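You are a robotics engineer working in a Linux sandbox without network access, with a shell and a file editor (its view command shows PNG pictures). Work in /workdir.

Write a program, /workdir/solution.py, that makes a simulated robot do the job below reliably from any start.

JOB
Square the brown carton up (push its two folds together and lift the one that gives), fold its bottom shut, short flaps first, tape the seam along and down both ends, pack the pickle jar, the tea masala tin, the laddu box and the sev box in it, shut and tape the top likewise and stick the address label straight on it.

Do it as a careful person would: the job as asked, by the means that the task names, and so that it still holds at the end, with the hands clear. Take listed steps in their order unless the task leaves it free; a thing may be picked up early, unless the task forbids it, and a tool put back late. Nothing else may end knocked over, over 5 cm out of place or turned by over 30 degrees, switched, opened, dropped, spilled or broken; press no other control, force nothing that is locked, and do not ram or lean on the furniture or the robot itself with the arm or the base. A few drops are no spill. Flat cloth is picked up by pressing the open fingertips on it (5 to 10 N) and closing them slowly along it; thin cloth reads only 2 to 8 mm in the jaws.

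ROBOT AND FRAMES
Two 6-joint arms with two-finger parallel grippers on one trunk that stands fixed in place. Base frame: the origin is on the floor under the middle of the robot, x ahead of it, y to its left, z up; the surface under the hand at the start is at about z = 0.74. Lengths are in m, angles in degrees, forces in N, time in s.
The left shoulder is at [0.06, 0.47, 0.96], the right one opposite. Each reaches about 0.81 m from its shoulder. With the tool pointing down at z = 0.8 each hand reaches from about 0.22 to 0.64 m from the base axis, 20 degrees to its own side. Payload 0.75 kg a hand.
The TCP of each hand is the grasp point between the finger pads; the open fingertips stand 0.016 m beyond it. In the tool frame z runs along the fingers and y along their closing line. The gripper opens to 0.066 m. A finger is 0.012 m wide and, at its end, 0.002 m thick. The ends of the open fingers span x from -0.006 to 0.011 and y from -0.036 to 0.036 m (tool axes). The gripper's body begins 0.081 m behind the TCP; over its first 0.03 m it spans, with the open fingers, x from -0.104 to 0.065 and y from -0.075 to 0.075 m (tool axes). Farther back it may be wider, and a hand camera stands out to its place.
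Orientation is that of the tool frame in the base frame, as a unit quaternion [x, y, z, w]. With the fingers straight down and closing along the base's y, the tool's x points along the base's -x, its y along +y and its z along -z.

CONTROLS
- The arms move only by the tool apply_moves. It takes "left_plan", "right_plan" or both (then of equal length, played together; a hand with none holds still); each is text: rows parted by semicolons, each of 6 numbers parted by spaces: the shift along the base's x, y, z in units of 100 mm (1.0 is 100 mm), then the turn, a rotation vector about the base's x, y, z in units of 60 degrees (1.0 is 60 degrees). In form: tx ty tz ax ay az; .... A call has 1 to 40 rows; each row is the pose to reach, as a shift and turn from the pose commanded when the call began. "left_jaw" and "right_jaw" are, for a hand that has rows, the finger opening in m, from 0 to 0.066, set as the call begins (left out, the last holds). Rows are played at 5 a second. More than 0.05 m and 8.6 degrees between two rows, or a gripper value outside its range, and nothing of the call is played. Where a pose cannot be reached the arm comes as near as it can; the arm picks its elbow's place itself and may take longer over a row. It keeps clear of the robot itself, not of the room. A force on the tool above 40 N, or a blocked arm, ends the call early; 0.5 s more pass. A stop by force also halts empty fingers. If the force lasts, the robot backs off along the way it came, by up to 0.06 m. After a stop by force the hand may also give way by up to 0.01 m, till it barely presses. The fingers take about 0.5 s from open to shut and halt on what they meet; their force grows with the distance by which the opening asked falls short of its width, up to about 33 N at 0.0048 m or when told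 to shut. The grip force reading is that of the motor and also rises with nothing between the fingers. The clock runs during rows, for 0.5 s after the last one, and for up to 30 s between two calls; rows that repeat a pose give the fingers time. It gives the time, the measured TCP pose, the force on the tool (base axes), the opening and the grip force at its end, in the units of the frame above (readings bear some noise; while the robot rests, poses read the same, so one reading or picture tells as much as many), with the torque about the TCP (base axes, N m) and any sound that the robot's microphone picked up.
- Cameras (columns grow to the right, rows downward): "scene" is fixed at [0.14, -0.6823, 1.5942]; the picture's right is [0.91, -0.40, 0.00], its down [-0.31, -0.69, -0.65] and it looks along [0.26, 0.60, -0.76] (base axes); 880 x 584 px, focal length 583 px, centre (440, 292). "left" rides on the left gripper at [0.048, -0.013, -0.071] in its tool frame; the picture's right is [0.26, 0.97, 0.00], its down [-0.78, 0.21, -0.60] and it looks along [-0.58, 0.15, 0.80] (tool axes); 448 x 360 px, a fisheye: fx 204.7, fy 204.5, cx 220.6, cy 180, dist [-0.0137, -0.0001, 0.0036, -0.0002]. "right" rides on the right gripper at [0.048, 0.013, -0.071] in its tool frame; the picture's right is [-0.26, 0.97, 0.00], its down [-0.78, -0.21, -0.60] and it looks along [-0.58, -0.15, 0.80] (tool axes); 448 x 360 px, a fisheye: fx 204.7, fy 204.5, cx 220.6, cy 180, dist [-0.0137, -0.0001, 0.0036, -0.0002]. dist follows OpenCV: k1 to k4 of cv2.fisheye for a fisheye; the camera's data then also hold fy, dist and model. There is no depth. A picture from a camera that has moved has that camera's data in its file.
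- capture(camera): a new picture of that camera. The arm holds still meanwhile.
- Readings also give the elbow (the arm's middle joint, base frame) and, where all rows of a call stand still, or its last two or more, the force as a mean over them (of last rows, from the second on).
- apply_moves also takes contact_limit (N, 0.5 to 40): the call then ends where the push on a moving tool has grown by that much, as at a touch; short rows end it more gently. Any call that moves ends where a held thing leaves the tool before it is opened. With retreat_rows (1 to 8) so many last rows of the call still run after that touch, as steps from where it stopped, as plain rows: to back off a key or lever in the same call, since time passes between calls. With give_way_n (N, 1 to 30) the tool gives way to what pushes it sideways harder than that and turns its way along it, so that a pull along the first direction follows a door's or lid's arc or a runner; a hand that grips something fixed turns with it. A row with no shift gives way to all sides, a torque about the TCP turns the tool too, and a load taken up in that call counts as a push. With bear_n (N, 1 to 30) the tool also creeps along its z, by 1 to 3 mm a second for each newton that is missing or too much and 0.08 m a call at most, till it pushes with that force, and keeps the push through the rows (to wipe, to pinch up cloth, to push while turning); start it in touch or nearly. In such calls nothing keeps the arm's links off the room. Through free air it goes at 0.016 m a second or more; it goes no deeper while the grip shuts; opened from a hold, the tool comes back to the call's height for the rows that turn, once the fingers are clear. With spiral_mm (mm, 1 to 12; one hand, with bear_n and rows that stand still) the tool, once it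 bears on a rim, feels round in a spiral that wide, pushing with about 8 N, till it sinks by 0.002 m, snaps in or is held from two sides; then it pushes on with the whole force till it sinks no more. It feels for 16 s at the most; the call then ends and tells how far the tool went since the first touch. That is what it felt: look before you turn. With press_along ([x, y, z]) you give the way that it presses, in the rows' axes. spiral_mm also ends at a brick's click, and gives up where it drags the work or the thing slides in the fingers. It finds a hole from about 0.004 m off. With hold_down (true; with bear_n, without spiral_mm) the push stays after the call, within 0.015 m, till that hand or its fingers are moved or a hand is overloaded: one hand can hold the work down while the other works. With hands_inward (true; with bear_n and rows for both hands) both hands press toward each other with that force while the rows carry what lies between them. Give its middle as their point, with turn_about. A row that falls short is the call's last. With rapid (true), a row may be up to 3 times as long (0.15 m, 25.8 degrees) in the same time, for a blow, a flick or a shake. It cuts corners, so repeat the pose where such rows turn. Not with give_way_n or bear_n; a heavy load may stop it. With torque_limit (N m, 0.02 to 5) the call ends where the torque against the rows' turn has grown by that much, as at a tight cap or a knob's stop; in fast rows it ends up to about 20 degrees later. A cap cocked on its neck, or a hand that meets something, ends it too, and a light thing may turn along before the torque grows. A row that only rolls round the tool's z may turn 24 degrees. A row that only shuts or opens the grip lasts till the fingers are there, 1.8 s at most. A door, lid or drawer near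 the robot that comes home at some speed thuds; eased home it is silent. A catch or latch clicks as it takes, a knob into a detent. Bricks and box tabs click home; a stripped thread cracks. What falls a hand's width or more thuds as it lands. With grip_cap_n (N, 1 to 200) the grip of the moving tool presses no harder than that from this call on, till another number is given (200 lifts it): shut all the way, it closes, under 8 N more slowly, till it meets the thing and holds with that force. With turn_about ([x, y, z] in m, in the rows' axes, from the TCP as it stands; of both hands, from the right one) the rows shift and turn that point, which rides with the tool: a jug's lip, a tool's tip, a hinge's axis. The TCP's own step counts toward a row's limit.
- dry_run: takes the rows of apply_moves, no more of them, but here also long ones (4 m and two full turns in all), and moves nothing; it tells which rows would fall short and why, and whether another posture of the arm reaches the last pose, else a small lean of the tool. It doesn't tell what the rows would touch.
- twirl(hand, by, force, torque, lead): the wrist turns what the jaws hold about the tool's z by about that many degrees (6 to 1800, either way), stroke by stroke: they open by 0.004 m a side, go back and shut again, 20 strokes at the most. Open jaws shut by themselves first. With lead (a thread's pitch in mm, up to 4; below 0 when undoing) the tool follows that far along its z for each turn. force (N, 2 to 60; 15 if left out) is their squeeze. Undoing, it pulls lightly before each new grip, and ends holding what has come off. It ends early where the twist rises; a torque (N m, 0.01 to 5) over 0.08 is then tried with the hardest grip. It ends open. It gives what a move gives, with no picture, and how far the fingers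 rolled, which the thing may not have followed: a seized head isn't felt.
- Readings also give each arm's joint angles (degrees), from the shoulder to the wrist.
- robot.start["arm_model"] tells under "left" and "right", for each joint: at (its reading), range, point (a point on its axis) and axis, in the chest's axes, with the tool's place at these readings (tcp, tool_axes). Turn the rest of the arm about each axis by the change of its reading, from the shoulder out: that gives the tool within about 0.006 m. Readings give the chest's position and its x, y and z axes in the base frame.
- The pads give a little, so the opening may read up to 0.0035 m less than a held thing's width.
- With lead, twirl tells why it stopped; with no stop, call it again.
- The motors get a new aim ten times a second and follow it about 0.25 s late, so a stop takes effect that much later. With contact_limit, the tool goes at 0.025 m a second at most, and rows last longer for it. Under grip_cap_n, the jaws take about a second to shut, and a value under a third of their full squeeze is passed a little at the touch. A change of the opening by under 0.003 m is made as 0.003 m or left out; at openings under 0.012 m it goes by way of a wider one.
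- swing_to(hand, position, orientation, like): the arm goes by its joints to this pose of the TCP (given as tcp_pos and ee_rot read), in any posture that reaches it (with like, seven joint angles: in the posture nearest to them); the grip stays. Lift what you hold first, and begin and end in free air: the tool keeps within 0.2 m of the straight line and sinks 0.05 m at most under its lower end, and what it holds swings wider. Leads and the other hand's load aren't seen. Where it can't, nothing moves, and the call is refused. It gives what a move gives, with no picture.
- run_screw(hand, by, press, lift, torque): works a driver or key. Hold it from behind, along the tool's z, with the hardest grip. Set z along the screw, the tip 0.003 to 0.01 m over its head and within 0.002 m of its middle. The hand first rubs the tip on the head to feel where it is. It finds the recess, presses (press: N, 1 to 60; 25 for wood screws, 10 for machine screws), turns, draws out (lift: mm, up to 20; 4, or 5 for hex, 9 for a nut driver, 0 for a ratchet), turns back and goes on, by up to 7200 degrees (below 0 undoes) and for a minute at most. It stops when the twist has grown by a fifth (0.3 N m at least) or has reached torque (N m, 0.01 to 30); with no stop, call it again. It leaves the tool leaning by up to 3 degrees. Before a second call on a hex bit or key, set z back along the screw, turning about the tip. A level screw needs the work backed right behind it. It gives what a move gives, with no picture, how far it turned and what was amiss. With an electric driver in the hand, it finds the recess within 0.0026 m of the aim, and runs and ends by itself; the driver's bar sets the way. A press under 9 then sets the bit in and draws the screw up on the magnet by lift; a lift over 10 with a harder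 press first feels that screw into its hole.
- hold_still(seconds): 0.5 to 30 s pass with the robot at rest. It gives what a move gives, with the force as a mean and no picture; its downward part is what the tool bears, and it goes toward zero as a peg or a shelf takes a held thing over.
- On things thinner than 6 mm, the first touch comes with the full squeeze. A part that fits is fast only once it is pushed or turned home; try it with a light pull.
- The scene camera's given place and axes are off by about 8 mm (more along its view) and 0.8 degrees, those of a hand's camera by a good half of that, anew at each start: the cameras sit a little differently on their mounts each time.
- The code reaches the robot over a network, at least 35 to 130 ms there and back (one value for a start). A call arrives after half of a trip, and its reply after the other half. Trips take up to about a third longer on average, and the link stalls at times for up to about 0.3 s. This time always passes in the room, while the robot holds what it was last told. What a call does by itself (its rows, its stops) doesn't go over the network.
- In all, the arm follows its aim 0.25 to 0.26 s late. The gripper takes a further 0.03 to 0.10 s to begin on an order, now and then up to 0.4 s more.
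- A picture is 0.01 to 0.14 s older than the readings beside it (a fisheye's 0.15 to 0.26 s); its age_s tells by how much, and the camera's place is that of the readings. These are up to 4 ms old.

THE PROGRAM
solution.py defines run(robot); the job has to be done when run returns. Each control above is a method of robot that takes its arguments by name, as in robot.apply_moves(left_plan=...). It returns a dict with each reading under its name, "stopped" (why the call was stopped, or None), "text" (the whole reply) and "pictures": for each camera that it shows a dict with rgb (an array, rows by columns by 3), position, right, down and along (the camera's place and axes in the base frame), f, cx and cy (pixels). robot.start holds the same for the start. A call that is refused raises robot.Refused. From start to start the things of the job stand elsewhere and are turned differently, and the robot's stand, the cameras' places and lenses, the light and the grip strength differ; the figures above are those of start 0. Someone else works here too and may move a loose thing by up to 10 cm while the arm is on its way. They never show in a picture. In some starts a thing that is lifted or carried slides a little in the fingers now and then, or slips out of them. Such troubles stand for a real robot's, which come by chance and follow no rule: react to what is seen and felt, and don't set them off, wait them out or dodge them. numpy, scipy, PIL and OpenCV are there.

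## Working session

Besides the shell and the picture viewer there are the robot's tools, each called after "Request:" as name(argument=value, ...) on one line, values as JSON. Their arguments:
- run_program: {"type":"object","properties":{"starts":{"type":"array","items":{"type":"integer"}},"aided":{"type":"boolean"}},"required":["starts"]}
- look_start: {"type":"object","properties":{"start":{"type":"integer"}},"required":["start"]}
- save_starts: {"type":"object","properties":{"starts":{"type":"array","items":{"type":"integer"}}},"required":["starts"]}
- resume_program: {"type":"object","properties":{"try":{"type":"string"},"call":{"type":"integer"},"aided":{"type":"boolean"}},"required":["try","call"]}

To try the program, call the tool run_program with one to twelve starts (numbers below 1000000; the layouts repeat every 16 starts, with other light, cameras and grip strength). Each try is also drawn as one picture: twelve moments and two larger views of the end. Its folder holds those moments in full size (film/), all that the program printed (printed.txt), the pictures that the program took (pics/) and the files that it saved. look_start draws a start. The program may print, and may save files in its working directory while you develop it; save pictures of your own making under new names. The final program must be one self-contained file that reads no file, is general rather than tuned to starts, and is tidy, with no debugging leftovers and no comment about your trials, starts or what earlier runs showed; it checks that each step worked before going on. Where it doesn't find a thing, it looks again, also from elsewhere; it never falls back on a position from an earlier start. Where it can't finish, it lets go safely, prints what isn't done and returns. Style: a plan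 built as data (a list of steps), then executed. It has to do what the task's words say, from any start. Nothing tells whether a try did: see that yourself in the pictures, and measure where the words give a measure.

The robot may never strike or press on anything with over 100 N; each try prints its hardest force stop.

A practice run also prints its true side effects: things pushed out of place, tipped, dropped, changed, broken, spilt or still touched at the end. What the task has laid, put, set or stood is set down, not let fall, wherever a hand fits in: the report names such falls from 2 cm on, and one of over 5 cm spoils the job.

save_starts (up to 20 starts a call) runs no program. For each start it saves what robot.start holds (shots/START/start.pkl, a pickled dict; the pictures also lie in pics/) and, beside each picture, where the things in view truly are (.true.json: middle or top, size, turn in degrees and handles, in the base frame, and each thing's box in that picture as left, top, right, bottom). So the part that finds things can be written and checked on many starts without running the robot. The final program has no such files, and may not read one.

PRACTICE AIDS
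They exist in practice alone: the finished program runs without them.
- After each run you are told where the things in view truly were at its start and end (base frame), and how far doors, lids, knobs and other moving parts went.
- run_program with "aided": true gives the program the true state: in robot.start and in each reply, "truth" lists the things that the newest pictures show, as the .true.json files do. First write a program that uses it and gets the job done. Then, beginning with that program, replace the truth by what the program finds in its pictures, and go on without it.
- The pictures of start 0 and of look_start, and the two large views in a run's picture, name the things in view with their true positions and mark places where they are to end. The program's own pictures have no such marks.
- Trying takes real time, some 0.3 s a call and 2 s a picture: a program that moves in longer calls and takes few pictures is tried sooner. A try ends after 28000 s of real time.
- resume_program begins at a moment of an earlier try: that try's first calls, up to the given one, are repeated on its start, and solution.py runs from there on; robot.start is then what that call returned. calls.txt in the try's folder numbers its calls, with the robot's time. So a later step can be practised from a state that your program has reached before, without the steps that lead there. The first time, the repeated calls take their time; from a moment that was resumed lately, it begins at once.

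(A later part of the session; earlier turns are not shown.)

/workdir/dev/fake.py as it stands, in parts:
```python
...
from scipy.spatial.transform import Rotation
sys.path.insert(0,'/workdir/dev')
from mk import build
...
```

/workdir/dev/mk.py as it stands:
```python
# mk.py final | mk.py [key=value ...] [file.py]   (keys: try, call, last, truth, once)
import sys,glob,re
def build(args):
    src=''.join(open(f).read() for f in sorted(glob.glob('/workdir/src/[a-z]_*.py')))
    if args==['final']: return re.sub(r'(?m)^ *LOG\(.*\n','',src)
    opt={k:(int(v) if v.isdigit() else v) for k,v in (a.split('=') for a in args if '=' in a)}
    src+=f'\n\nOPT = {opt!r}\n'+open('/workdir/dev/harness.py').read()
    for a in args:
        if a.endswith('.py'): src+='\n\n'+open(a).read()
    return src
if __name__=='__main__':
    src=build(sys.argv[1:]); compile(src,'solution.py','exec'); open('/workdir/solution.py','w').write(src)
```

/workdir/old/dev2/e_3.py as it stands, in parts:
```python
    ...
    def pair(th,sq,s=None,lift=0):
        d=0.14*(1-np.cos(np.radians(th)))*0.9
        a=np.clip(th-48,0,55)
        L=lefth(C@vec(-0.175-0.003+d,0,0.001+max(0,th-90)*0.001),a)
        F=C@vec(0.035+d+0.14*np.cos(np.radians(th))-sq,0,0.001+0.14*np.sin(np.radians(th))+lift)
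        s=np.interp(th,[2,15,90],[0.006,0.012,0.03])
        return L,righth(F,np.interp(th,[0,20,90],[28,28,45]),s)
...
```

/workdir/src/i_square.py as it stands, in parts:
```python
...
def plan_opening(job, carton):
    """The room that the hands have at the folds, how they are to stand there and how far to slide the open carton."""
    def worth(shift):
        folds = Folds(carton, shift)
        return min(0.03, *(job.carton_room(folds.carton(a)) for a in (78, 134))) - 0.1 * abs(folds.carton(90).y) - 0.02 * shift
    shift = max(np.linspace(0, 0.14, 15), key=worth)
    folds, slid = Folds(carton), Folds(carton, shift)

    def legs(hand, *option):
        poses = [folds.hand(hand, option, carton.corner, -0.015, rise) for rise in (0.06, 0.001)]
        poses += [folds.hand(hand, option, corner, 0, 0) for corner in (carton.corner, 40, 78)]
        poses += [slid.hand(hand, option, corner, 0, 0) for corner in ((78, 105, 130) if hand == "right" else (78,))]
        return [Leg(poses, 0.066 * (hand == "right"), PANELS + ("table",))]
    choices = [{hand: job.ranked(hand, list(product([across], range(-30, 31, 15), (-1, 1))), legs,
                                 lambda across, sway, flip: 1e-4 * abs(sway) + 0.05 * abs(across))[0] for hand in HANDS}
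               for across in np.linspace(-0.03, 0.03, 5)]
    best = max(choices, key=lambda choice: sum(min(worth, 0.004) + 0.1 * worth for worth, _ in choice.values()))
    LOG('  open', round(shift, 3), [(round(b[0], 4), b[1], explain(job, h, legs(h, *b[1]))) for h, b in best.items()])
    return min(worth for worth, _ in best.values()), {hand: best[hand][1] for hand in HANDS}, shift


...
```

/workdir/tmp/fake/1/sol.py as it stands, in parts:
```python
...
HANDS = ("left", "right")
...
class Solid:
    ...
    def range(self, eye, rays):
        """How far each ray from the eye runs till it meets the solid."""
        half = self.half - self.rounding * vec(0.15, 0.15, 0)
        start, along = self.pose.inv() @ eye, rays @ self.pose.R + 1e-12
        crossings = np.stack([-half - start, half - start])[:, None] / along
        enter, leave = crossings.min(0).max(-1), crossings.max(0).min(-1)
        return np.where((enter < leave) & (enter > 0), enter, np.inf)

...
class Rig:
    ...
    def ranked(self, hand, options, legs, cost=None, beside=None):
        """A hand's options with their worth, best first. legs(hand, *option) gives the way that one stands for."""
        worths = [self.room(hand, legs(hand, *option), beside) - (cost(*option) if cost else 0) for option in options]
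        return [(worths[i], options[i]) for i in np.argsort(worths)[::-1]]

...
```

```bash
cd /workdir && cat > /tmp/e.py <<'EOF'
import sys; sys.path.insert(0,'/workdir/dev'); from ed import sub
sub('i_square.py','''    choices = [{hand: job.ranked(hand, list(product([across], range(-30, 31, 15), (-1, 1))), legs,
                                 lambda across, sway, flip: 1e-4 * abs(sway) + 0.05 * abs(across))[0] for hand in HANDS}
               for across in np.linspace(-0.03, 0.03, 5)]
    best = max(choices, key=lambda choice: sum(min(worth, 0.004) + 0.1 * worth for worth, _ in choice.values()))
''','''    options = list(product(np.linspace(-0.032, 0.032, 5), range(-30, 31, 15), (-1, 1)))
    pairs = product(*(job.ranked(hand, options, legs, lambda across, sway, flip: 1e-4 * abs(sway) + 0.05 * abs(across))
                      for hand in HANDS))
    best = dict(zip(HANDS, max(pairs, key=lambda pair: sum(min(worth, 0.004) + 0.1 * worth for worth, _ in pair)
                               - 10 * (pair[0][1][0] - pair[1][1][0]) ** 2 * 0.1)))
''')
sub('i_square.py',"- 10 * (pair[0][1][0] - pair[1][1][0]) ** 2 * 0.1)))","- 1.5 * (pair[0][1][0] - pair[1][1][0]) ** 2)))")
EOF
cd dev && python3 /tmp/e.py && (seq 0 15 | OMP_NUM_THREADS=1 xargs -P2 -I{} python3 fake.py {} 2) && for n in $(seq 0 15); do echo "$n $(grep -c shove ../tmp/fake/$n/log.txt) $(grep "open \|!!\|STOP" ../tmp/fake/$n/log.txt | tail -1| cut -c1-170)"; done; cd .. && python3 dev/mk.py last=2
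```

```text
0 1   open 0.0 [((0.015), ((-0.032), 0, -1), ''), ((0.0057), ((-0.032), 0, -1), '')]
1 0   open 0.05 [((0.0171), ((-0.032), 0, -1), ''), ((0.0176), ((-0.032), 0, -1), '')]
2 0   open 0.06 [((0.0071), ((0.016), 30, -1), ''), ((0.0093), ((0.032), 30, -1), '')]
3 0   open 0.03 [((0.0041), ((-0.016), 0, -1), ''), ((0.0177), ((-0.032), 0, -1), '')]
4 0   open 0.08 [((0.0153), ((-0.032), -15, -1), ''), ((0.0177), ((-0.032), 0, -1), '')]
5 0   open 0.06 [((0.0018), ((-0.016), 0, -1), '<4 L0@1 ball34 tea masala tin>'), ((0.0149), ((-0.032), 0, -1), '')]
6 0   open 0.09 [((0.019), ((0.0), 0, -1), ''), ((0.0191), ((0.0), 0, -1), '')]
7 0   open 0.04 [((0.0046), ((-0.032), 15, -1), ''), ((0.0175), ((-0.032), 0, -1), '')]
8 0   open 0.09 [((0.0049), ((0.032), -30, -1), ''), ((0.0149), ((-0.016), 15, -1), '')]
9 0   open 0.05 [((0.0059), ((0.032), 30, -1), ''), ((0.0138), ((0.032), 0, -1), '')]
10 1   open 0.0 [((0.017), ((0.0), -15, -1), ''), ((0.0068), ((0.0), 0, -1), '')]
11 1   open 0.0 [((0.0042), ((0.032), 0, -1), ''), ((0.0132), ((0.032), 0, -1), '')]
12 1   open 0.12 [((0.0093), ((-0.032), 0, -1), ''), ((-0.0017), ((-0.032), 30, -1), '<5 L0 joints [ 45.  17.  82. -43.  17.  32.]..[ 56.  38. 105.  13.  28.  92.]>')]
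13 0   open 0.11 [((0.0083), ((-0.016), -15, -1), ''), ((0.0014), ((0.032), -30, -1), '')]
14 0   open 0.04 [((0.0038), ((0.032), -15, -1), ''), ((0.0159), ((0.016), 15, -1), '')]
15 0   open 0.0 [((0.0033), ((0.016), -30, -1), ''), ((0.0085), ((-0.032), 0, -1), '')]
```

Request:
run_program(starts=[0,2,3,4,8,9,12,13,14,15], aided=true)

```text
start 0: the program ran to its end; ended at 133 s after 83 calls; force stops 0; side effects: none; picture: runs/077_start0/film.png
truly, at the start (base frame, m): pickle jar middle [0.554, 0.392, 0.78], turned -71.0 degrees; brown carton inside top [0.425, -0.029, 0.813], turned -79.0 degrees; tea masala tin middle [0.573, 0.298, 0.779], turned -85.0 degrees; laddu box middle [0.453, 0.372, 0.764], turned -76.0 degrees; sev box middle [0.472, 0.278, 0.766], turned -76.0 degrees; address label middle [0.427, -0.499, 0.815], turned -95.0 degrees; brown carton left bottom flap middle [0.381, -0.002, 0.748], turned to 0.0 degrees (shut 90.0, open 0.0); brown carton front bottom flap middle [0.384, -0.037, 0.742], turned to 0.0 degrees (shut 90.0, open 0.0); brown carton back bottom flap middle [0.411, -0.174, 0.751], turned to 0.0 degrees (shut 90.0, open 0.0); brown carton left wall middle [0.46, 0.013, 0.748], turned to 2.0 degrees (shut 90.0, open 0.0); brown carton right bottom flap middle [0.421, -0.208, 0.744], turned to -0.0 degrees (shut 90.0, open 0.0); brown carton back wall middle [0.493, -0.158, 0.751], turned to 178.0 degrees (shut 90.0, open 0.0); yellow tray middle [0.51, 0.334, 0.746], turned -79.0 degrees; brown carton left top flap middle [0.538, 0.029, 0.748], turned to 0.0 degrees (shut 90.0, open 0.0); brown carton front top flap middle [0.549, -0.005, 0.742], turned to 0.0 degrees (shut 90.0, open 0.0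); brown carton back top flap middle [0.575, -0.142, 0.751], turned to 0.0 degrees (shut 90.0, open 0.0)
truly, at the end (base frame, m): brown carton middle [0.494, 0.009, 0.742], turned -89.0 degrees; pickle jar middle [0.554, 0.392, 0.78], turned -71.0 degrees; tea masala tin middle [0.573, 0.298, 0.779], turned -85.0 degrees; laddu box middle [0.453, 0.372, 0.764], turned -76.0 degrees; sev box middle [0.472, 0.279, 0.766], turned -78.0 degrees; address label middle [0.427, -0.499, 0.815], turned -95.0 degrees; brown carton back bottom flap middle [0.41, 0.001, 0.885], turned to 0.3 degrees (shut 90.0, open 0.0); brown carton back wall middle [0.494, 0.002, 0.885], turned to 93.0 degrees (shut 90.0, open 0.0); brown carton left bottom flap middle [0.412, 0.112, 0.814], turned to 0.0 degrees (shut 90.0, open 0.0); brown carton left wall middle [0.492, 0.113, 0.814], turned to 87.0 degrees (shut 90.0, open 0.0); brown carton right bottom flap middle [0.415, -0.102, 0.813], turned to 0.1 degrees (shut 90.0, open 0.0); brown carton back top flap middle [0.577, 0.003, 0.885], turned to 0.0 degrees (shut 90.0, open 0.0); brown carton right wall middle [0.495, -0.101, 0.814], turned to 87.0 degrees (shut 90.0, open 0.0); brown carton left top flap middle [0.572, 0.113, 0.814], turned to 0.0 degrees (shut 90.0, open 0.0); brown carton right top flap middle [0.575, -0.1, 0.813], turned to -0.0 degrees (shut 90.0, open 0.0); brown carton front bottom flap middle [0.41, 0.008, 0.743], turned to 1.3 degrees (shut 90.0, open 0.0)
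truly, parts that move: brown carton left bottom flap turns from 90 (shut) to 0 (open) degrees: 0 at the start, 0 to 0 on the way, 0 at the end; brown carton front bottom flap turns from 90 (shut) to 0 (open) degrees: 0 at the start, 0 to 1.4 on the way, 1.3 at the end; brown carton back bottom flap turns from 90 (shut) to 0 (open) degrees: 0 at the start, 0 to 0.3 on the way, 0.3 at the end; brown carton left wall turns from 90 (shut) to 0 (open) degrees: 2 at the start, 2 to 132.3 on the way, 87 at the end; brown carton right bottom flap turns from 90 (shut) to 0 (open) degrees: -0 at the start, -0 to 0.1 on the way, 0.1 at the end; brown carton back wall turns from 90 (shut) to 0 (open) degrees: 178 at the start, 47.7 to 178 on the way, 93 at the end; brown carton left top flap turns from 90 (shut) to 0 (open) degrees: 0 at the start, 0 to 0 on the way, 0 at the end; brown carton front top flap turns from 90 (shut) to 0 (open) degrees: 0 at the start, 0 to 0.8 on the way, 0.7 at the end

start 2: the program ran to its end; ended at 163 s after 93 calls; force stops 0; side effects: none; picture: runs/077_start2/film.png
truly, at the start (base frame, m): brown carton middle [0.393, 0.153, 0.742], turned -62.0 degrees; pickle jar middle [0.377, 0.381, 0.78], turned 110.0 degrees; brown carton inside top [0.356, 0.133, 0.813], turned -62.0 degrees; tea masala tin middle [0.356, 0.474, 0.779], turned 96.0 degrees; laddu box middle [0.477, 0.402, 0.764], turned 105.0 degrees; sev box middle [0.457, 0.496, 0.766], turned 105.0 degrees; address label middle [0.44, -0.348, 0.815], turned -90.0 degrees; brown carton front bottom flap middle [0.319, 0.113, 0.742], turned to 0.0 degrees (shut 90.0, open 0.0); brown carton back bottom flap middle [0.385, -0.01, 0.751], turned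 to 0.0 degrees (shut 90.0, open 0.0); brown carton left bottom flap middle [0.306, 0.146, 0.748], turned to 0.0 degrees (shut 90.0, open 0.0); brown carton right bottom flap middle [0.405, -0.039, 0.744], turned to -0.0 degrees (shut 90.0, open 0.0); brown carton back wall middle [0.459, 0.029, 0.751], turned to 178.0 degrees (shut 90.0, open 0.0); brown carton left wall middle [0.377, 0.184, 0.748], turned to 2.0 degrees (shut 90.0, open 0.0); brown carton right wall middle [0.476, -0.002, 0.744], turned to 2.0 degrees (shut 90.0, open 0.0); yellow tray middle [0.42, 0.439, 0.746], turned 102.0 degrees; brown carton front top flap middle [0.467, 0.192, 0.742], turned to 0.0 degrees (shut 90.0, open 0.0)
truly, at the end (base frame, m): brown carton middle [0.432, 0.097, 0.742], turned -58.0 degrees; pickle jar middle [0.377, 0.381, 0.78], turned 110.0 degrees; tea masala tin middle [0.356, 0.474, 0.779], turned 96.0 degrees; laddu box middle [0.477, 0.402, 0.764], turned 105.0 degrees; sev box middle [0.457, 0.496, 0.766], turned 105.0 degrees; address label middle [0.44, -0.348, 0.815], turned -90.0 degrees; brown carton back bottom flap middle [0.361, 0.053, 0.885], turned to 0.0 degrees (shut 90.0, open 0.0); brown carton back wall middle [0.432, 0.097, 0.885], turned to 89.9 degrees (shut 90.0, open 0.0); brown carton back top flap middle [0.503, 0.141, 0.885], turned to 0.0 degrees (shut 90.0, open 0.0); brown carton left wall middle [0.376, 0.188, 0.814], turned to 90.1 degrees (shut 90.0, open 0.0); brown carton left bottom flap middle [0.308, 0.146, 0.814], turned to 0.0 degrees (shut 90.0, open 0.0); brown carton right bottom flap middle [0.42, -0.036, 0.813], turned to 0.0 degrees (shut 90.0, open 0.0); brown carton left top flap middle [0.444, 0.23, 0.814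], turned to 0.0 degrees (shut 90.0, open 0.0); brown carton right wall middle [0.488, 0.006, 0.814], turned to 90.1 degrees (shut 90.0, open 0.0); brown carton right top flap middle [0.556, 0.048, 0.813], turned to 0.0 degrees (shut 90.0, open 0.0); brown carton front bottom flap middle [0.361, 0.053, 0.742], turned to 0.3 degrees (shut 90.0, open 0.0)
truly, parts that move: brown carton front bottom flap turns from 90 (shut) to 0 (open) degrees: 0 at the start, 0 to 0.3 on the way, 0.3 at the end; brown carton back bottom flap turns from 90 (shut) to 0 (open) degrees: 0 at the start, 0 to 0 on the way, 0 at the end; brown carton left bottom flap turns from 90 (shut) to 0 (open) degrees: 0 at the start, 0 to 0 on the way, 0 at the end; brown carton right bottom flap turns from 90 (shut) to 0 (open) degrees: -0 at the start, -0 to -0 on the way, 0 at the end; brown carton back wall turns from 90 (shut) to 0 (open) degrees: 178 at the start, 46.2 to 178 on the way, 89.9 at the end; brown carton left wall turns from 90 (shut) to 0 (open) degrees: 2 at the start, 2 to 133.8 on the way, 90.1 at the end; brown carton right wall turns from 90 (shut) to 0 (open) degrees: 2 at the start, 2 to 133.8 on the way, 90.1 at the end; brown carton front top flap turns from 90 (shut) to 0 (open) degrees: 0 at the start, 0 to 0.9 on the way, 0.9 at the end

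start 3: the program ran to its end; ended at 300 s after 205 calls; force stops 0; side effects: none; picture: runs/077_start3/film.png
truly, at the start (base frame, m): brown carton middle [0.425, -0.01, 0.742], turned -90.0 degrees; pickle jar middle [0.368, 0.274, 0.78], turned 53.0 degrees; brown carton inside top [0.382, -0.01, 0.813], turned -90.0 degrees; tea masala tin middle [0.436, 0.341, 0.779], turned 39.0 degrees; laddu box middle [0.44, 0.2, 0.764], turned 48.0 degrees; sev box middle [0.509, 0.268, 0.766], turned 48.0 degrees; address label middle [0.393, -0.495, 0.815], turned -90.0 degrees; brown carton back bottom flap middle [0.341, -0.15, 0.751], turned to 0.0 degrees (shut 90.0, open 0.0); brown carton back wall middle [0.425, -0.15, 0.751], turned to 178.0 degrees (shut 90.0, open 0.0); brown carton front bottom flap middle [0.341, -0.01, 0.742], turned to 0.0 degrees (shut 90.0, open 0.0); yellow tray middle [0.441, 0.268, 0.746], turned 45.0 degrees; brown carton left bottom flap middle [0.345, 0.025, 0.748], turned to 0.0 degrees (shut 90.0, open 0.0); brown carton left wall middle [0.424, 0.025, 0.748], turned to 2.0 degrees (shut 90.0, open 0.0); brown carton back top flap middle [0.508, -0.15, 0.751], turned to 0.0 degrees (shut 90.0, open 0.0); brown carton front top flap middle [0.508, -0.01, 0.742], turned to 0.0 degrees (shut 90.0, open 0.0); brown carton left top flap middle [0.504, 0.025, 0.748], turned to 0.0 degrees (shut 90.0, open 0.0)
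truly, at the end (base frame, m): brown carton middle [0.446, 0.136, 0.755], turned -88.0 degrees; pickle jar middle [0.369, 0.276, 0.78], turned 54.0 degrees; brown carton inside top [0.404, 0.125, 0.827], turned -88.0 degrees; tea masala tin middle [0.436, 0.344, 0.779], turned 40.0 degrees; laddu box middle [0.447, 0.268, 0.764], turned 92.0 degrees; sev box middle [0.519, 0.289, 0.766], turned 34.0 degrees; address label middle [0.393, -0.495, 0.815], turned -90.0 degrees; label feeder middle [0.419, -0.495, 0.777], turned -90.0 degrees; red tape gun middle [0.461, -0.355, 0.769], turned 0.0 degrees; yellow tray middle [0.442, 0.272, 0.746], turned 46.0 degrees; brown carton left bottom flap middle [0.365, 0.168, 0.783], turned to 0.4 degrees (shut 90.0, open 0.0); brown carton left wall middle [0.445, 0.171, 0.783], turned to 15.7 degrees (shut 90.0, open 0.0); brown carton front bottom flap middle [0.362, 0.133, 0.756], turned to 0.2 degrees (shut 90.0, open 0.0); brown carton left top flap middle [0.525, 0.174, 0.783], turned to 0.1 degrees (shut 90.0, open 0.0); brown carton front top flap middle [0.53, 0.139, 0.756], turned to 0.8 degrees (shut 90.0, open 0.0)
truly, parts that move: brown carton back bottom flap turns from 90 (shut) to 0 (open) degrees: 0 at the start, 0 to 0.2 on the way, 0.2 at the end; brown carton back wall turns from 90 (shut) to 0 (open) degrees: 178 at the start, 126.9 to 178 on the way, 164.3 at the end; brown carton front bottom flap turns from 90 (shut) to 0 (open) degrees: 0 at the start, 0 to 0.3 on the way, 0.2 at the end; brown carton left bottom flap turns from 90 (shut) to 0 (open) degrees: 0 at the start, 0 to 0.4 on the way, 0.4 at the end; brown carton left wall turns from 90 (shut) to 0 (open) degrees: 2 at the start, 2 to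 53.2 on the way, 15.7 at the end; brown carton back top flap turns from 90 (shut) to 0 (open) degrees: 0 at the start, 0 to 0.2 on the way, 0.2 at the end; brown carton front top flap turns from 90 (shut) to 0 (open) degrees: 0 at the start, 0 to 1 on the way, 0.8 at the end; brown carton left top flap turns from 90 (shut) to 0 (open) degrees: 0 at the start, 0 to 0.1 on the way, 0.1 at the end
Stopped, as the hands have no room at the folds. Not done: square the carton up; stand it bottom up; bring the carton to the tape gun for its bottom; fold the bottom's short flaps; fold the bottom's long flaps; tape the bottom; tip the carton over; stand it on its bottom; spread the short flaps; spread the long flaps; pack the pickle jar; pack the tea masala tin; pack the laddu box; pack the sev box; see that all is packed; raise the long flaps; raise the short flaps; bring the carton to the tape gun for its top; fold the top's short flaps; fold the top's long flaps; tape the top; stick the label on; press the label down; take the hands away

start 4: the program ran to its end; ended at 131 s after 79 calls; force stops 0; side effects: none; picture: runs/077_start4/film.png
truly, at the start (base frame, m): brown carton middle [0.367, 0.077, 0.742], turned -79.0 degrees; pickle jar middle [0.462, 0.375, 0.78], turned -164.0 degrees; brown carton inside top [0.326, 0.069, 0.813], turned -79.0 degrees; tea masala tin middle [0.367, 0.362, 0.779], turned -178.0 degrees; laddu box middle [0.449, 0.477, 0.764], turned -169.0 degrees; sev box middle [0.354, 0.464, 0.766], turned -169.0 degrees; address label middle [0.387, -0.401, 0.815], turned -85.0 degrees; brown carton front bottom flap middle [0.285, 0.061, 0.742], turned to 0.0 degrees (shut 90.0, open 0.0); brown carton back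 bottom flap middle [0.31, -0.076, 0.751], turned to 0.0 degrees (shut 90.0, open 0.0); brown carton left bottom flap middle [0.282, 0.096, 0.748], turned to 0.0 degrees (shut 90.0, open 0.0); brown carton back wall middle [0.393, -0.061, 0.751], turned to 178.0 degrees (shut 90.0, open 0.0); brown carton left wall middle [0.361, 0.111, 0.748], turned to 2.0 degrees (shut 90.0, open 0.0); yellow tray middle [0.408, 0.423, 0.746], turned -172.0 degrees; brown carton front top flap middle [0.45, 0.092, 0.742], turned to 0.0 degrees (shut 90.0, open 0.0); brown carton back top flap middle [0.475, -0.046, 0.751], turned to 0.0 degrees (shut 90.0, open 0.0); brown carton left top flap middle [0.439, 0.126, 0.748], turned to 0.0 degrees (shut 90.0, open 0.0)
truly, at the end (base frame, m): brown carton middle [0.383, -0.001, 0.742], turned -78.0 degrees; pickle jar middle [0.462, 0.375, 0.78], turned -164.0 degrees; tea masala tin middle [0.367, 0.362, 0.779], turned -178.0 degrees; laddu box middle [0.449, 0.477, 0.764], turned -169.0 degrees; sev box middle [0.354, 0.464, 0.766], turned -169.0 degrees; address label middle [0.387, -0.401, 0.815], turned -85.0 degrees; brown carton back bottom flap middle [0.301, -0.015, 0.885], turned to 0.0 degrees (shut 90.0, open 0.0); brown carton back wall middle [0.383, 0.002, 0.885], turned to 88.9 degrees (shut 90.0, open 0.0); brown carton back top flap middle [0.465, 0.018, 0.885], turned to 0.0 degrees (shut 90.0, open 0.0); brown carton left wall middle [0.362, 0.105, 0.814], turned to 91.1 degrees (shut 90.0, open 0.0); brown carton right bottom flap middle [0.326, -0.121, 0.814], turned to 0.1 degrees (shut 90.0, open 0.0); brown carton left bottom flap middle [0.283, 0.089, 0.814], turned to 0.0 degrees (shut 90.0, open 0.0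); brown carton right wall middle [0.405, -0.105, 0.814], turned to 91.1 degrees (shut 90.0, open 0.0); brown carton left top flap middle [0.44, 0.121, 0.814], turned to -0.0 degrees (shut 90.0, open 0.0); brown carton right top flap middle [0.483, -0.088, 0.814], turned to 0.1 degrees (shut 90.0, open 0.0); brown carton front bottom flap middle [0.301, -0.018, 0.742], turned to 0.1 degrees (shut 90.0, open 0.0)
truly, parts that move: brown carton front bottom flap turns from 90 (shut) to 0 (open) degrees: 0 at the start, 0 to 0.1 on the way, 0.1 at the end; brown carton back bottom flap turns from 90 (shut) to 0 (open) degrees: 0 at the start, 0 to 0 on the way, 0 at the end; brown carton left bottom flap turns from 90 (shut) to 0 (open) degrees: 0 at the start, 0 to 0 on the way, 0 at the end; brown carton back wall turns from 90 (shut) to 0 (open) degrees: 178 at the start, 45 to 178 on the way, 88.9 at the end; brown carton left wall turns from 90 (shut) to 0 (open) degrees: 2 at the start, 2 to 135 on the way, 91.1 at the end; brown carton front top flap turns from 90 (shut) to 0 (open) degrees: 0 at the start, 0 to 0.3 on the way, 0.3 at the end; brown carton back top flap turns from 90 (shut) to 0 (open) degrees: 0 at the start, 0 to 0 on the way, 0 at the end; brown carton left top flap turns from 90 (shut) to 0 (open) degrees: 0 at the start, 0 to 0 on the way, -0 at the end

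start 8: the program ran to its end; ended at 134 s after 80 calls; force stops 0; side effects: none; picture: runs/077_start8/film.png
truly, at the start (base frame, m): brown carton middle [0.424, 0.09, 0.742], turned -90.0 degrees; pickle jar middle [0.429, 0.327, 0.78], turned 140.0 degrees; brown carton inside top [0.382, 0.09, 0.813], turned -90.0 degrees; tea masala tin middle [0.365, 0.398, 0.779], turned 126.0 degrees; laddu box middle [0.506, 0.395, 0.764], turned 135.0 degrees; sev box middle [0.442, 0.467, 0.766], turned 135.0 degrees; address label middle [0.393, -0.395, 0.815], turned -90.0 degrees; brown carton back bottom flap middle [0.341, -0.05, 0.751], turned to 0.0 degrees (shut 90.0, open 0.0); brown carton back wall middle [0.425, -0.05, 0.751], turned to 178.0 degrees (shut 90.0, open 0.0); brown carton front bottom flap middle [0.341, 0.09, 0.742], turned to 0.0 degrees (shut 90.0, open 0.0); brown carton left bottom flap middle [0.345, 0.125, 0.748], turned to 0.0 degrees (shut 90.0, open 0.0); brown carton left wall middle [0.424, 0.125, 0.748], turned to 2.0 degrees (shut 90.0, open 0.0); brown carton back top flap middle [0.508, -0.05, 0.751], turned to 0.0 degrees (shut 90.0, open 0.0); brown carton front top flap middle [0.508, 0.09, 0.742], turned to 0.0 degrees (shut 90.0, open 0.0); brown carton left top flap middle [0.504, 0.125, 0.748], turned to 0.0 degrees (shut 90.0, open 0.0); yellow tray middle [0.438, 0.399, 0.746], turned 132.0 degrees
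truly, at the end (base frame, m): brown carton middle [0.426, 0.008, 0.742], turned -92.0 degrees; pickle jar middle [0.429, 0.327, 0.78], turned 140.0 degrees; tea masala tin middle [0.365, 0.398, 0.779], turned 126.0 degrees; laddu box middle [0.506, 0.395, 0.764], turned 135.0 degrees; sev box middle [0.442, 0.467, 0.766], turned 135.0 degrees; address label middle [0.393, -0.395, 0.815], turned -90.0 degrees; brown carton back bottom flap middle [0.342, 0.015, 0.885], turned to 0.0 degrees (shut 90.0, open 0.0); brown carton back wall middle [0.426, 0.012, 0.885], turned to 88.3 degrees (shut 90.0, open 0.0); brown carton left bottom flap middle [0.35, 0.119, 0.814], turned to -0.0 degrees (shut 90.0, open 0.0); brown carton left wall middle [0.429, 0.117, 0.814], turned to 91.7 degrees (shut 90.0, open 0.0); brown carton back top flap middle [0.51, 0.009, 0.885], turned to 0.0 degrees (shut 90.0, open 0.0); brown carton right bottom flap middle [0.343, -0.095, 0.814], turned to 0.0 degrees (shut 90.0, open 0.0); brown carton right wall middle [0.423, -0.097, 0.814], turned to 91.7 degrees (shut 90.0, open 0.0); brown carton left top flap middle [0.509, 0.113, 0.814], turned to 1.2 degrees (shut 90.0, open 0.0); brown carton right top flap middle [0.503, -0.1, 0.814], turned to 0.0 degrees (shut 90.0, open 0.0); brown carton front bottom flap middle [0.342, 0.01, 0.742], turned to 0.1 degrees (shut 90.0, open 0.0)
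truly, parts that move: brown carton back bottom flap turns from 90 (shut) to 0 (open) degrees: 0 at the start, 0 to 0 on the way, 0 at the end; brown carton back wall turns from 90 (shut) to 0 (open) degrees: 178 at the start, 45 to 178 on the way, 88.3 at the end; brown carton front bottom flap turns from 90 (shut) to 0 (open) degrees: 0 at the start, 0 to 0.1 on the way, 0.1 at the end; brown carton left bottom flap turns from 90 (shut) to 0 (open) degrees: 0 at the start, 0 to 0 on the way, -0 at the end; brown carton left wall turns from 90 (shut) to 0 (open) degrees: 2 at the start, 2 to 135 on the way, 91.7 at the end; brown carton back top flap turns from 90 (shut) to 0 (open) degrees: 0 at the start, 0 to 0 on the way, 0 at the end; brown carton front top flap turns from 90 (shut) to 0 (open) degrees: 0 at the start, 0 to 0.1 on the way, 0.1 at the end; brown carton left top flap turns from 90 (shut) to 0 (open) degrees: 0 at the start, 0 to 9.2 on the way, 1.2 at the end

start 9: the program ran to its end; ended at 163 s after 91 calls; force stops 0; side effects: none; picture: runs/077_start9/film.png
truly, at the start (base frame, m): brown carton middle [0.376, 0.048, 0.742], turned -65.0 degrees; pickle jar middle [0.431, 0.287, 0.78], turned 123.0 degrees; brown carton inside top [0.338, 0.03, 0.813], turned -65.0 degrees; tea masala tin middle [0.391, 0.375, 0.779], turned 109.0 degrees; laddu box middle [0.525, 0.331, 0.764], turned 118.0 degrees; sev box middle [0.484, 0.418, 0.766], turned 118.0 degrees; address label middle [0.332, -0.454, 0.815], turned -100.0 degrees; brown carton back bottom flap middle [0.361, -0.114, 0.751], turned to 0.0 degrees (shut 90.0, open 0.0); brown carton back wall middle [0.436, -0.078, 0.751], turned to 178.0 degrees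 (shut 90.0, open 0.0); brown carton right bottom flap middle [0.379, -0.144, 0.744], turned to -0.0 degrees (shut 90.0, open 0.0); brown carton front bottom flap middle [0.3, 0.012, 0.742], turned to 0.0 degrees (shut 90.0, open 0.0); brown carton left bottom flap middle [0.289, 0.046, 0.748], turned to 0.0 degrees (shut 90.0, open 0.0); brown carton left wall middle [0.361, 0.08, 0.748], turned to 2.0 degrees (shut 90.0, open 0.0); brown carton back top flap middle [0.512, -0.042, 0.751], turned to 0.0 degrees (shut 90.0, open 0.0); brown carton front top flap middle [0.452, 0.084, 0.742], turned to 0.0 degrees (shut 90.0, open 0.0); brown carton left top flap middle [0.433, 0.114, 0.748], turned to 0.0 degrees (shut 90.0, open 0.0)
truly, at the end (base frame, m): brown carton middle [0.402, -0.008, 0.742], turned -65.0 degrees; pickle jar middle [0.431, 0.287, 0.78], turned 123.0 degrees; tea masala tin middle [0.391, 0.375, 0.779], turned 109.0 degrees; laddu box middle [0.525, 0.331, 0.764], turned 118.0 degrees; sev box middle [0.484, 0.418, 0.766], turned 118.0 degrees; address label middle [0.332, -0.454, 0.815], turned -100.0 degrees; brown carton back bottom flap middle [0.328, -0.047, 0.885], turned to 0.0 degrees (shut 90.0, open 0.0); brown carton back wall middle [0.404, -0.011, 0.885], turned to 91.6 degrees (shut 90.0, open 0.0); brown carton back top flap middle [0.479, 0.025, 0.885], turned to 0.0 degrees (shut 90.0, open 0.0); brown carton left wall middle [0.357, 0.087, 0.814], turned to 88.4 degrees (shut 90.0, open 0.0); brown carton left bottom flap middle [0.285, 0.053, 0.814], turned to 0.0 degrees (shut 90.0, open 0.0); brown carton left top flap middle [0.429, 0.121, 0.814], turned to 0.0 degrees (shut 90.0, open 0.0); brown carton right bottom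 flap middle [0.377, -0.14, 0.813], turned to 0.0 degrees (shut 90.0, open 0.0); brown carton right wall middle [0.449, -0.106, 0.814], turned to 88.4 degrees (shut 90.0, open 0.0); brown carton right top flap middle [0.521, -0.072, 0.813], turned to 0.0 degrees (shut 90.0, open 0.0); brown carton front bottom flap middle [0.327, -0.044, 0.742], turned to 0.2 degrees (shut 90.0, open 0.0)
truly, parts that move: brown carton back bottom flap turns from 90 (shut) to 0 (open) degrees: 0 at the start, 0 to 0 on the way, 0 at the end; brown carton back wall turns from 90 (shut) to 0 (open) degrees: 178 at the start, 47.5 to 178 on the way, 91.6 at the end; brown carton right bottom flap turns from 90 (shut) to 0 (open) degrees: -0 at the start, -0 to -0 on the way, 0 at the end; brown carton front bottom flap turns from 90 (shut) to 0 (open) degrees: 0 at the start, 0 to 0.2 on the way, 0.2 at the end; brown carton left bottom flap turns from 90 (shut) to 0 (open) degrees: 0 at the start, 0 to 0 on the way, 0 at the end; brown carton left wall turns from 90 (shut) to 0 (open) degrees: 2 at the start, 2 to 132.5 on the way, 88.4 at the end; brown carton back top flap turns from 90 (shut) to 0 (open) degrees: 0 at the start, 0 to 0 on the way, 0 at the end; brown carton front top flap turns from 90 (shut) to 0 (open) degrees: 0 at the start, 0 to 0.3 on the way, 0.3 at the end

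start 12: the program ran to its end; ended at 308 s after 212 calls; force stops 0; side effects: none; picture: runs/077_start12/film.png
truly, at the start (base frame, m): brown carton middle [0.432, 0.126, 0.742], turned -83.0 degrees; pickle jar middle [0.468, 0.466, 0.78], turned -11.0 degrees; brown carton inside top [0.39, 0.121, 0.813], turned -83.0 degrees; tea masala tin middle [0.559, 0.435, 0.779], turned -25.0 degrees; laddu box middle [0.434, 0.369, 0.764], turned -16.0 degrees; sev box middle [0.525, 0.337, 0.766], turned -16.0 degrees; address label middle [0.38, -0.349, 0.815], turned -88.0 degrees; brown carton back bottom flap middle [0.364, -0.023, 0.751], turned to 0.0 degrees (shut 90.0, open 0.0); brown carton back wall middle [0.448, -0.013, 0.751], turned to 178.0 degrees (shut 90.0, open 0.0); brown carton front bottom flap middle [0.348, 0.116, 0.742], turned to 0.0 degrees (shut 90.0, open 0.0); brown carton left bottom flap middle [0.348, 0.152, 0.748], turned to 0.0 degrees (shut 90.0, open 0.0); brown carton left wall middle [0.428, 0.161, 0.748], turned to 2.0 degrees (shut 90.0, open 0.0); brown carton back top flap middle [0.531, -0.004, 0.751], turned to 0.0 degrees (shut 90.0, open 0.0); brown carton front top flap middle [0.515, 0.135, 0.742], turned to 0.0 degrees (shut 90.0, open 0.0); red tape gun middle [0.447, -0.187, 0.769], turned 0.0 degrees; brown carton left top flap middle [0.507, 0.17, 0.748], turned to 0.0 degrees (shut 90.0, open 0.0)
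truly, at the end (base frame, m): brown carton middle [0.457, 0.179, 0.742], turned -92.0 degrees; pickle jar middle [0.466, 0.476, 0.78], turned -8.0 degrees; brown carton inside top [0.415, 0.18, 0.813], turned -92.0 degrees; tea masala tin middle [0.559, 0.449, 0.779], turned -22.0 degrees; laddu box middle [0.439, 0.375, 0.764], turned -12.0 degrees; sev box middle [0.53, 0.351, 0.766], turned -13.0 degrees; address label middle [0.38, -0.349, 0.815], turned -88.0 degrees; label feeder middle [0.406, -0.348, 0.777], turned -88.0 degrees; yellow tray middle [0.497, 0.41, 0.746], turned -16.0 degrees; brown carton left bottom flap middle [0.379, 0.216, 0.748], turned to 0.1 degrees (shut 90.0, open 0.0); brown carton left wall middle [0.459, 0.214, 0.748], turned to 2.0 degrees (shut 90.0, open 0.0); folded yellow t-shirt middle [0.483, -0.659, 0.77], turned -89.0 degrees; brown carton front bottom flap middle [0.374, 0.181, 0.742], turned to 0.1 degrees (shut 90.0, open 0.0); red tape gun middle [0.447, -0.188, 0.769], turned 0.0 degrees; folded yellow t-shirt middle [0.487, -0.655, 0.75], turned -91.0 degrees; brown carton left top flap middle [0.538, 0.211, 0.748], turned to 0.1 degrees (shut 90.0, open 0.0)
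truly, parts that move: brown carton back bottom flap turns from 90 (shut) to 0 (open) degrees: 0 at the start, 0 to 0.3 on the way, 0.3 at the end; brown carton back wall turns from 90 (shut) to 0 (open) degrees: 178 at the start, 178 to 178 on the way, 178 at the end; brown carton front bottom flap turns from 90 (shut) to 0 (open) degrees: 0 at the start, 0 to 0.2 on the way, 0.1 at the end; brown carton left bottom flap turns from 90 (shut) to 0 (open) degrees: 0 at the start, 0 to 0.3 on the way, 0.1 at the end; brown carton left wall turns from 90 (shut) to 0 (open) degrees: 2 at the start, 2 to 2 on the way, 2 at the end; brown carton back top flap turns from 90 (shut) to 0 (open) degrees: 0 at the start, 0 to 0.3 on the way, 0.3 at the end; brown carton front top flap turns from 90 (shut) to 0 (open) degrees: 0 at the start, -0.1 to 0.1 on the way, 0.1 at the end; brown carton left top flap turns from 90 (shut) to 0 (open) degrees: 0 at the start, -0.1 to 0.1 on the way, 0.1 at the end
Stopped, as the pad went over the fold. Not done: square the carton up; stand it bottom up; bring the carton to the tape gun for its bottom; fold the bottom's short flaps; fold the bottom's long flaps; tape the bottom; tip the carton over; stand it on its bottom; spread the short flaps; spread the long flaps; pack the pickle jar; pack the tea masala tin; pack the laddu box; pack the sev box; see that all is packed; raise the long flaps; raise the short flaps; bring the carton to the tape gun for its top; fold the top's short flaps; fold the top's long flaps; tape the top; stick the label on; press the label down; take the hands away

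start 13: the program ran to its end; ended at 132 s after 90 calls; force stops 0; side effects: none; picture: runs/077_start13/film.png
truly, at the start (base frame, m): pickle jar middle [0.524, 0.267, 0.78], turned -152.0 degrees; brown carton inside top [0.329, -0.025, 0.813], turned -75.0 degrees; tea masala tin middle [0.434, 0.234, 0.779], turned -166.0 degrees; laddu box middle [0.489, 0.364, 0.764], turned -157.0 degrees; sev box middle [0.399, 0.331, 0.766], turned -157.0 degrees; address label middle [0.402, -0.495, 0.815], turned -94.0 degrees; brown carton back bottom flap middle [0.325, -0.171, 0.751], turned to 0.0 degrees (shut 90.0, open 0.0); brown carton back wall middle [0.406, -0.15, 0.751], turned to 178.0 degrees (shut 90.0, open 0.0); brown carton front bottom flap middle [0.289, -0.036, 0.742], turned to 0.0 degrees (shut 90.0, open 0.0); brown carton left bottom flap middle [0.284, -0.001, 0.748], turned to 0.0 degrees (shut 90.0, open 0.0); brown carton left wall middle [0.361, 0.02, 0.748], turned to 2.0 degrees (shut 90.0, open 0.0); brown carton back top flap middle [0.487, -0.128, 0.751], turned to 0.0 degrees (shut 90.0, open 0.0); brown carton front top flap middle [0.451, 0.007, 0.742], turned to 0.0 degrees (shut 90.0, open 0.0); brown carton left top flap middle [0.438, 0.04, 0.748], turned to 0.0 degrees (shut 90.0, open 0.0); red tape gun middle [0.417, -0.345, 0.769], turned -4.0 degrees; leaflet middle [0.696, -0.137, 0.873], turned -92.0 degrees
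truly, at the end (base frame, m): brown carton middle [0.385, -0.033, 0.742], turned -70.0 degrees; pickle jar middle [0.524, 0.267, 0.78], turned -152.0 degrees; tea masala tin middle [0.434, 0.234, 0.779], turned -166.0 degrees; laddu box middle [0.489, 0.364, 0.764], turned -157.0 degrees; sev box middle [0.399, 0.331, 0.766], turned -157.0 degrees; address label middle [0.402, -0.495, 0.815], turned -94.0 degrees; brown carton back bottom flap middle [0.309, -0.069, 0.885], turned to 0.0 degrees (shut 90.0, open 0.0); brown carton back wall middle [0.388, -0.04, 0.885], turned to 93.0 degrees (shut 90.0, open 0.0); brown carton back top flap middle [0.466, -0.011, 0.885], turned to 0.0 degrees (shut 90.0, open 0.0); brown carton left wall middle [0.349, 0.064, 0.814], turned to 87.0 degrees (shut 90.0, open 0.0); brown carton right bottom flap middle [0.349, -0.165, 0.813], turned to 0.2 degrees (shut 90.0, open 0.0); brown carton left bottom flap middle [0.275, 0.036, 0.814], turned to 0.0 degrees (shut 90.0, open 0.0); brown carton left top flap middle [0.424, 0.091, 0.814], turned to 0.0 degrees (shut 90.0, open 0.0); brown carton right wall middle [0.424, -0.137, 0.814], turned to 87.0 degrees (shut 90.0, open 0.0); brown carton right top flap middle [0.499, -0.109, 0.813], turned to 0.0 degrees (shut 90.0, open 0.0); brown carton front bottom flap middle [0.307, -0.062, 0.742], turned to 0.6 degrees (shut 90.0, open 0.0)
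truly, parts that move: brown carton back bottom flap turns from 90 (shut) to 0 (open) degrees: 0 at the start, 0 to 0 on the way, 0 at the end; brown carton back wall turns from 90 (shut) to 0 (open) degrees: 178 at the start, 47.3 to 178 on the way, 93 at the end; brown carton front bottom flap turns from 90 (shut) to 0 (open) degrees: 0 at the start, 0 to 0.7 on the way, 0.6 at the end; brown carton left bottom flap turns from 90 (shut) to 0 (open) degrees: 0 at the start, 0 to 0 on the way, 0 at the end; brown carton left wall turns from 90 (shut) to 0 (open) degrees: 2 at the start, 2 to 132.7 on the way, 87 at the end; brown carton back top flap turns from 90 (shut) to 0 (open) degrees: 0 at the start, 0 to 0 on the way, 0 at the end; brown carton front top flap turns from 90 (shut) to 0 (open) degrees: 0 at the start, 0 to 0 on the way, 0 at the end; brown carton left top flap turns from 90 (shut) to 0 (open) degrees: 0 at the start, 0 to 0 on the way, 0 at the end

start 14: the program ran to its end; ended at 137 s after 84 calls; force stops 0; side effects: none; picture: runs/077_start14/film.png
truly, at the start (base frame, m): brown carton middle [0.452, 0.076, 0.742], turned -104.0 degrees; pickle jar middle [0.48, 0.287, 0.78], turned 162.0 degrees; brown carton inside top [0.411, 0.086, 0.813], turned -104.0 degrees; tea masala tin middle [0.394, 0.33, 0.779], turned 148.0 degrees; laddu box middle [0.526, 0.379, 0.764], turned 157.0 degrees; sev box middle [0.44, 0.422, 0.766], turned 157.0 degrees; address label middle [0.374, -0.402, 0.815], turned -93.0 degrees; brown carton back bottom flap middle [0.337, -0.039, 0.751], turned to 0.0 degrees (shut 90.0, open 0.0); brown carton back wall middle [0.418, -0.06, 0.751], turned to 178.0 degrees (shut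 90.0, open 0.0); brown carton front bottom flap middle [0.37, 0.096, 0.742], turned to 0.0 degrees (shut 90.0, open 0.0); brown carton left bottom flap middle [0.383, 0.129, 0.748], turned to 0.0 degrees (shut 90.0, open 0.0); brown carton back top flap middle [0.5, -0.08, 0.751], turned to 0.0 degrees (shut 90.0, open 0.0); brown carton left wall middle [0.46, 0.11, 0.748], turned to 2.0 degrees (shut 90.0, open 0.0); brown carton front top flap middle [0.533, 0.056, 0.742], turned to 0.0 degrees (shut 90.0, open 0.0); brown carton left top flap middle [0.538, 0.091, 0.748], turned to 0.0 degrees (shut 90.0, open 0.0); yellow tray middle [0.462, 0.357, 0.746], turned 154.0 degrees
truly, at the end (base frame, m): brown carton middle [0.441, 0.001, 0.742], turned -104.0 degrees; pickle jar middle [0.48, 0.287, 0.78], turned 162.0 degrees; tea masala tin middle [0.394, 0.33, 0.779], turned 148.0 degrees; laddu box middle [0.526, 0.379, 0.764], turned 157.0 degrees; sev box middle [0.44, 0.422, 0.766], turned 157.0 degrees; address label middle [0.374, -0.402, 0.815], turned -93.0 degrees; brown carton back bottom flap middle [0.361, 0.025, 0.885], turned to 0.0 degrees (shut 90.0, open 0.0); brown carton back wall middle [0.442, 0.005, 0.885], turned to 88.5 degrees (shut 90.0, open 0.0); brown carton back top flap middle [0.524, -0.015, 0.885], turned to 0.0 degrees (shut 90.0, open 0.0); brown carton left bottom flap middle [0.39, 0.126, 0.814], turned to 0.0 degrees (shut 90.0, open 0.0); brown carton right wall middle [0.416, -0.1, 0.814], turned to 91.5 degrees (shut 90.0, open 0.0); brown carton right bottom flap middle [0.338, -0.081, 0.814], turned to -0.0 degrees (shut 90.0, open 0.0); brown carton left wall middle [0.468, 0.107, 0.814], turned to 91.5 degrees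 (shut 90.0, open 0.0); brown carton right top flap middle [0.494, -0.12, 0.814], turned to 0.1 degrees (shut 90.0, open 0.0); brown carton left top flap middle [0.545, 0.087, 0.814], turned to 1.3 degrees (shut 90.0, open 0.0); brown carton front bottom flap middle [0.36, 0.022, 0.742], turned to 0.1 degrees (shut 90.0, open 0.0)
truly, parts that move: brown carton back bottom flap turns from 90 (shut) to 0 (open) degrees: 0 at the start, 0 to 0 on the way, 0 at the end; brown carton back wall turns from 90 (shut) to 0 (open) degrees: 178 at the start, 45 to 178 on the way, 88.5 at the end; brown carton front bottom flap turns from 90 (shut) to 0 (open) degrees: 0 at the start, 0 to 0.1 on the way, 0.1 at the end; brown carton left bottom flap turns from 90 (shut) to 0 (open) degrees: 0 at the start, 0 to 0 on the way, 0 at the end; brown carton back top flap turns from 90 (shut) to 0 (open) degrees: 0 at the start, 0 to 0 on the way, 0 at the end; brown carton left wall turns from 90 (shut) to 0 (open) degrees: 2 at the start, 2 to 135 on the way, 91.5 at the end; brown carton front top flap turns from 90 (shut) to 0 (open) degrees: 0 at the start, 0 to 0.8 on the way, 0.8 at the end; brown carton left top flap turns from 90 (shut) to 0 (open) degrees: 0 at the start, 0 to 5.3 on the way, 1.3 at the end

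start 15: the program ran to its end; ended at 223 s after 131 calls; force stops 0; side effects: none; picture: runs/077_start15/film.png
truly, at the start (base frame, m): brown carton middle [0.414, -0.007, 0.742], turned -90.0 degrees; pickle jar middle [0.413, 0.255, 0.78], turned 124.0 degrees; brown carton inside top [0.372, -0.007, 0.813], turned -90.0 degrees; tea masala tin middle [0.37, 0.341, 0.779], turned 110.0 degrees; laddu box middle [0.505, 0.3, 0.764], turned 119.0 degrees; sev box middle [0.463, 0.387, 0.766], turned 119.0 degrees; address label middle [0.39, -0.503, 0.815], turned -88.0 degrees; brown carton back bottom flap middle [0.331, -0.148, 0.751], turned to 0.0 degrees (shut 90.0, open 0.0); brown carton front bottom flap middle [0.331, -0.008, 0.742], turned to 0.0 degrees (shut 90.0, open 0.0); brown carton left bottom flap middle [0.334, 0.027, 0.748], turned to 0.0 degrees (shut 90.0, open 0.0); brown carton back wall middle [0.415, -0.147, 0.751], turned to 178.0 degrees (shut 90.0, open 0.0); brown carton left wall middle [0.414, 0.028, 0.748], turned to 2.0 degrees (shut 90.0, open 0.0); brown carton back top flap middle [0.499, -0.147, 0.751], turned to 0.0 degrees (shut 90.0, open 0.0); brown carton front top flap middle [0.498, -0.007, 0.742], turned to 0.0 degrees (shut 90.0, open 0.0); brown carton left top flap middle [0.494, 0.028, 0.748], turned to 0.0 degrees (shut 90.0, open 0.0); red tape gun middle [0.437, -0.324, 0.769], turned 1.0 degrees
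truly, at the end (base frame, m): brown carton middle [0.418, 0.133, 0.781], turned -108.0 degrees; pickle jar middle [0.413, 0.255, 0.78], turned 124.0 degrees; brown carton inside top [0.37, 0.12, 0.847], turned -108.0 degrees; tea masala tin middle [0.37, 0.341, 0.779], turned 110.0 degrees; laddu box middle [0.505, 0.3, 0.764], turned 119.0 degrees; sev box middle [0.463, 0.387, 0.766], turned 119.0 degrees; address label middle [0.39, -0.503, 0.815], turned -88.0 degrees; label feeder middle [0.416, -0.502, 0.777], turned -88.0 degrees; red tape gun middle [0.437, -0.324, 0.769], turned 1.0 degrees; brown carton left bottom flap middle [0.35, 0.184, 0.832], turned to 0.0 degrees (shut 90.0, open 0.0); yellow tray middle [0.441, 0.322, 0.746], turned 116.0 degrees; brown carton left wall middle [0.426, 0.159, 0.832], turned to 29.0 degrees (shut 90.0, open 0.0); brown carton front bottom flap middle [0.338, 0.158, 0.781], turned to 0.8 degrees (shut 90.0, open 0.0); brown carton left top flap middle [0.503, 0.135, 0.832], turned to 0.9 degrees (shut 90.0, open 0.0); brown carton front top flap middle [0.498, 0.108, 0.781], turned to 0.0 degrees (shut 90.0, open 0.0)
truly, parts that move: brown carton back bottom flap turns from 90 (shut) to 0 (open) degrees: 0 at the start, 0 to 0 on the way, 0 at the end; brown carton front bottom flap turns from 90 (shut) to 0 (open) degrees: 0 at the start, 0 to 0.8 on the way, 0.8 at the end; brown carton left bottom flap turns from 90 (shut) to 0 (open) degrees: 0 at the start, 0 to 0 on the way, 0 at the end; brown carton back wall turns from 90 (shut) to 0 (open) degrees: 178 at the start, 93.9 to 178 on the way, 151 at the end; brown carton left wall turns from 90 (shut) to 0 (open) degrees: 2 at the start, 2 to 86.1 on the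 way, 29 at the end; brown carton back top flap turns from 90 (shut) to 0 (open) degrees: 0 at the start, 0 to 0 on the way, 0 at the end; brown carton front top flap turns from 90 (shut) to 0 (open) degrees: 0 at the start, 0 to 0.1 on the way, 0 at the end; brown carton left top flap turns from 90 (shut) to 0 (open) degrees: 0 at the start, 0 to 1 on the way, 0.9 at the end
Stopped, as the carton can't be made out. Not done: square the carton up; stand it bottom up; bring the carton to the tape gun for its bottom; fold the bottom's short flaps; fold the bottom's long flaps; tape the bottom; tip the carton over; stand it on its bottom; spread the short flaps; spread the long flaps; pack the pickle jar; pack the tea masala tin; pack the laddu box; pack the sev box; see that all is packed; raise the long flaps; raise the short flaps; bring the carton to the tape gun for its top; fold the top's short flaps; fold the top's long flaps; tape the top; stick the label on; press the label down; take the hands away
```

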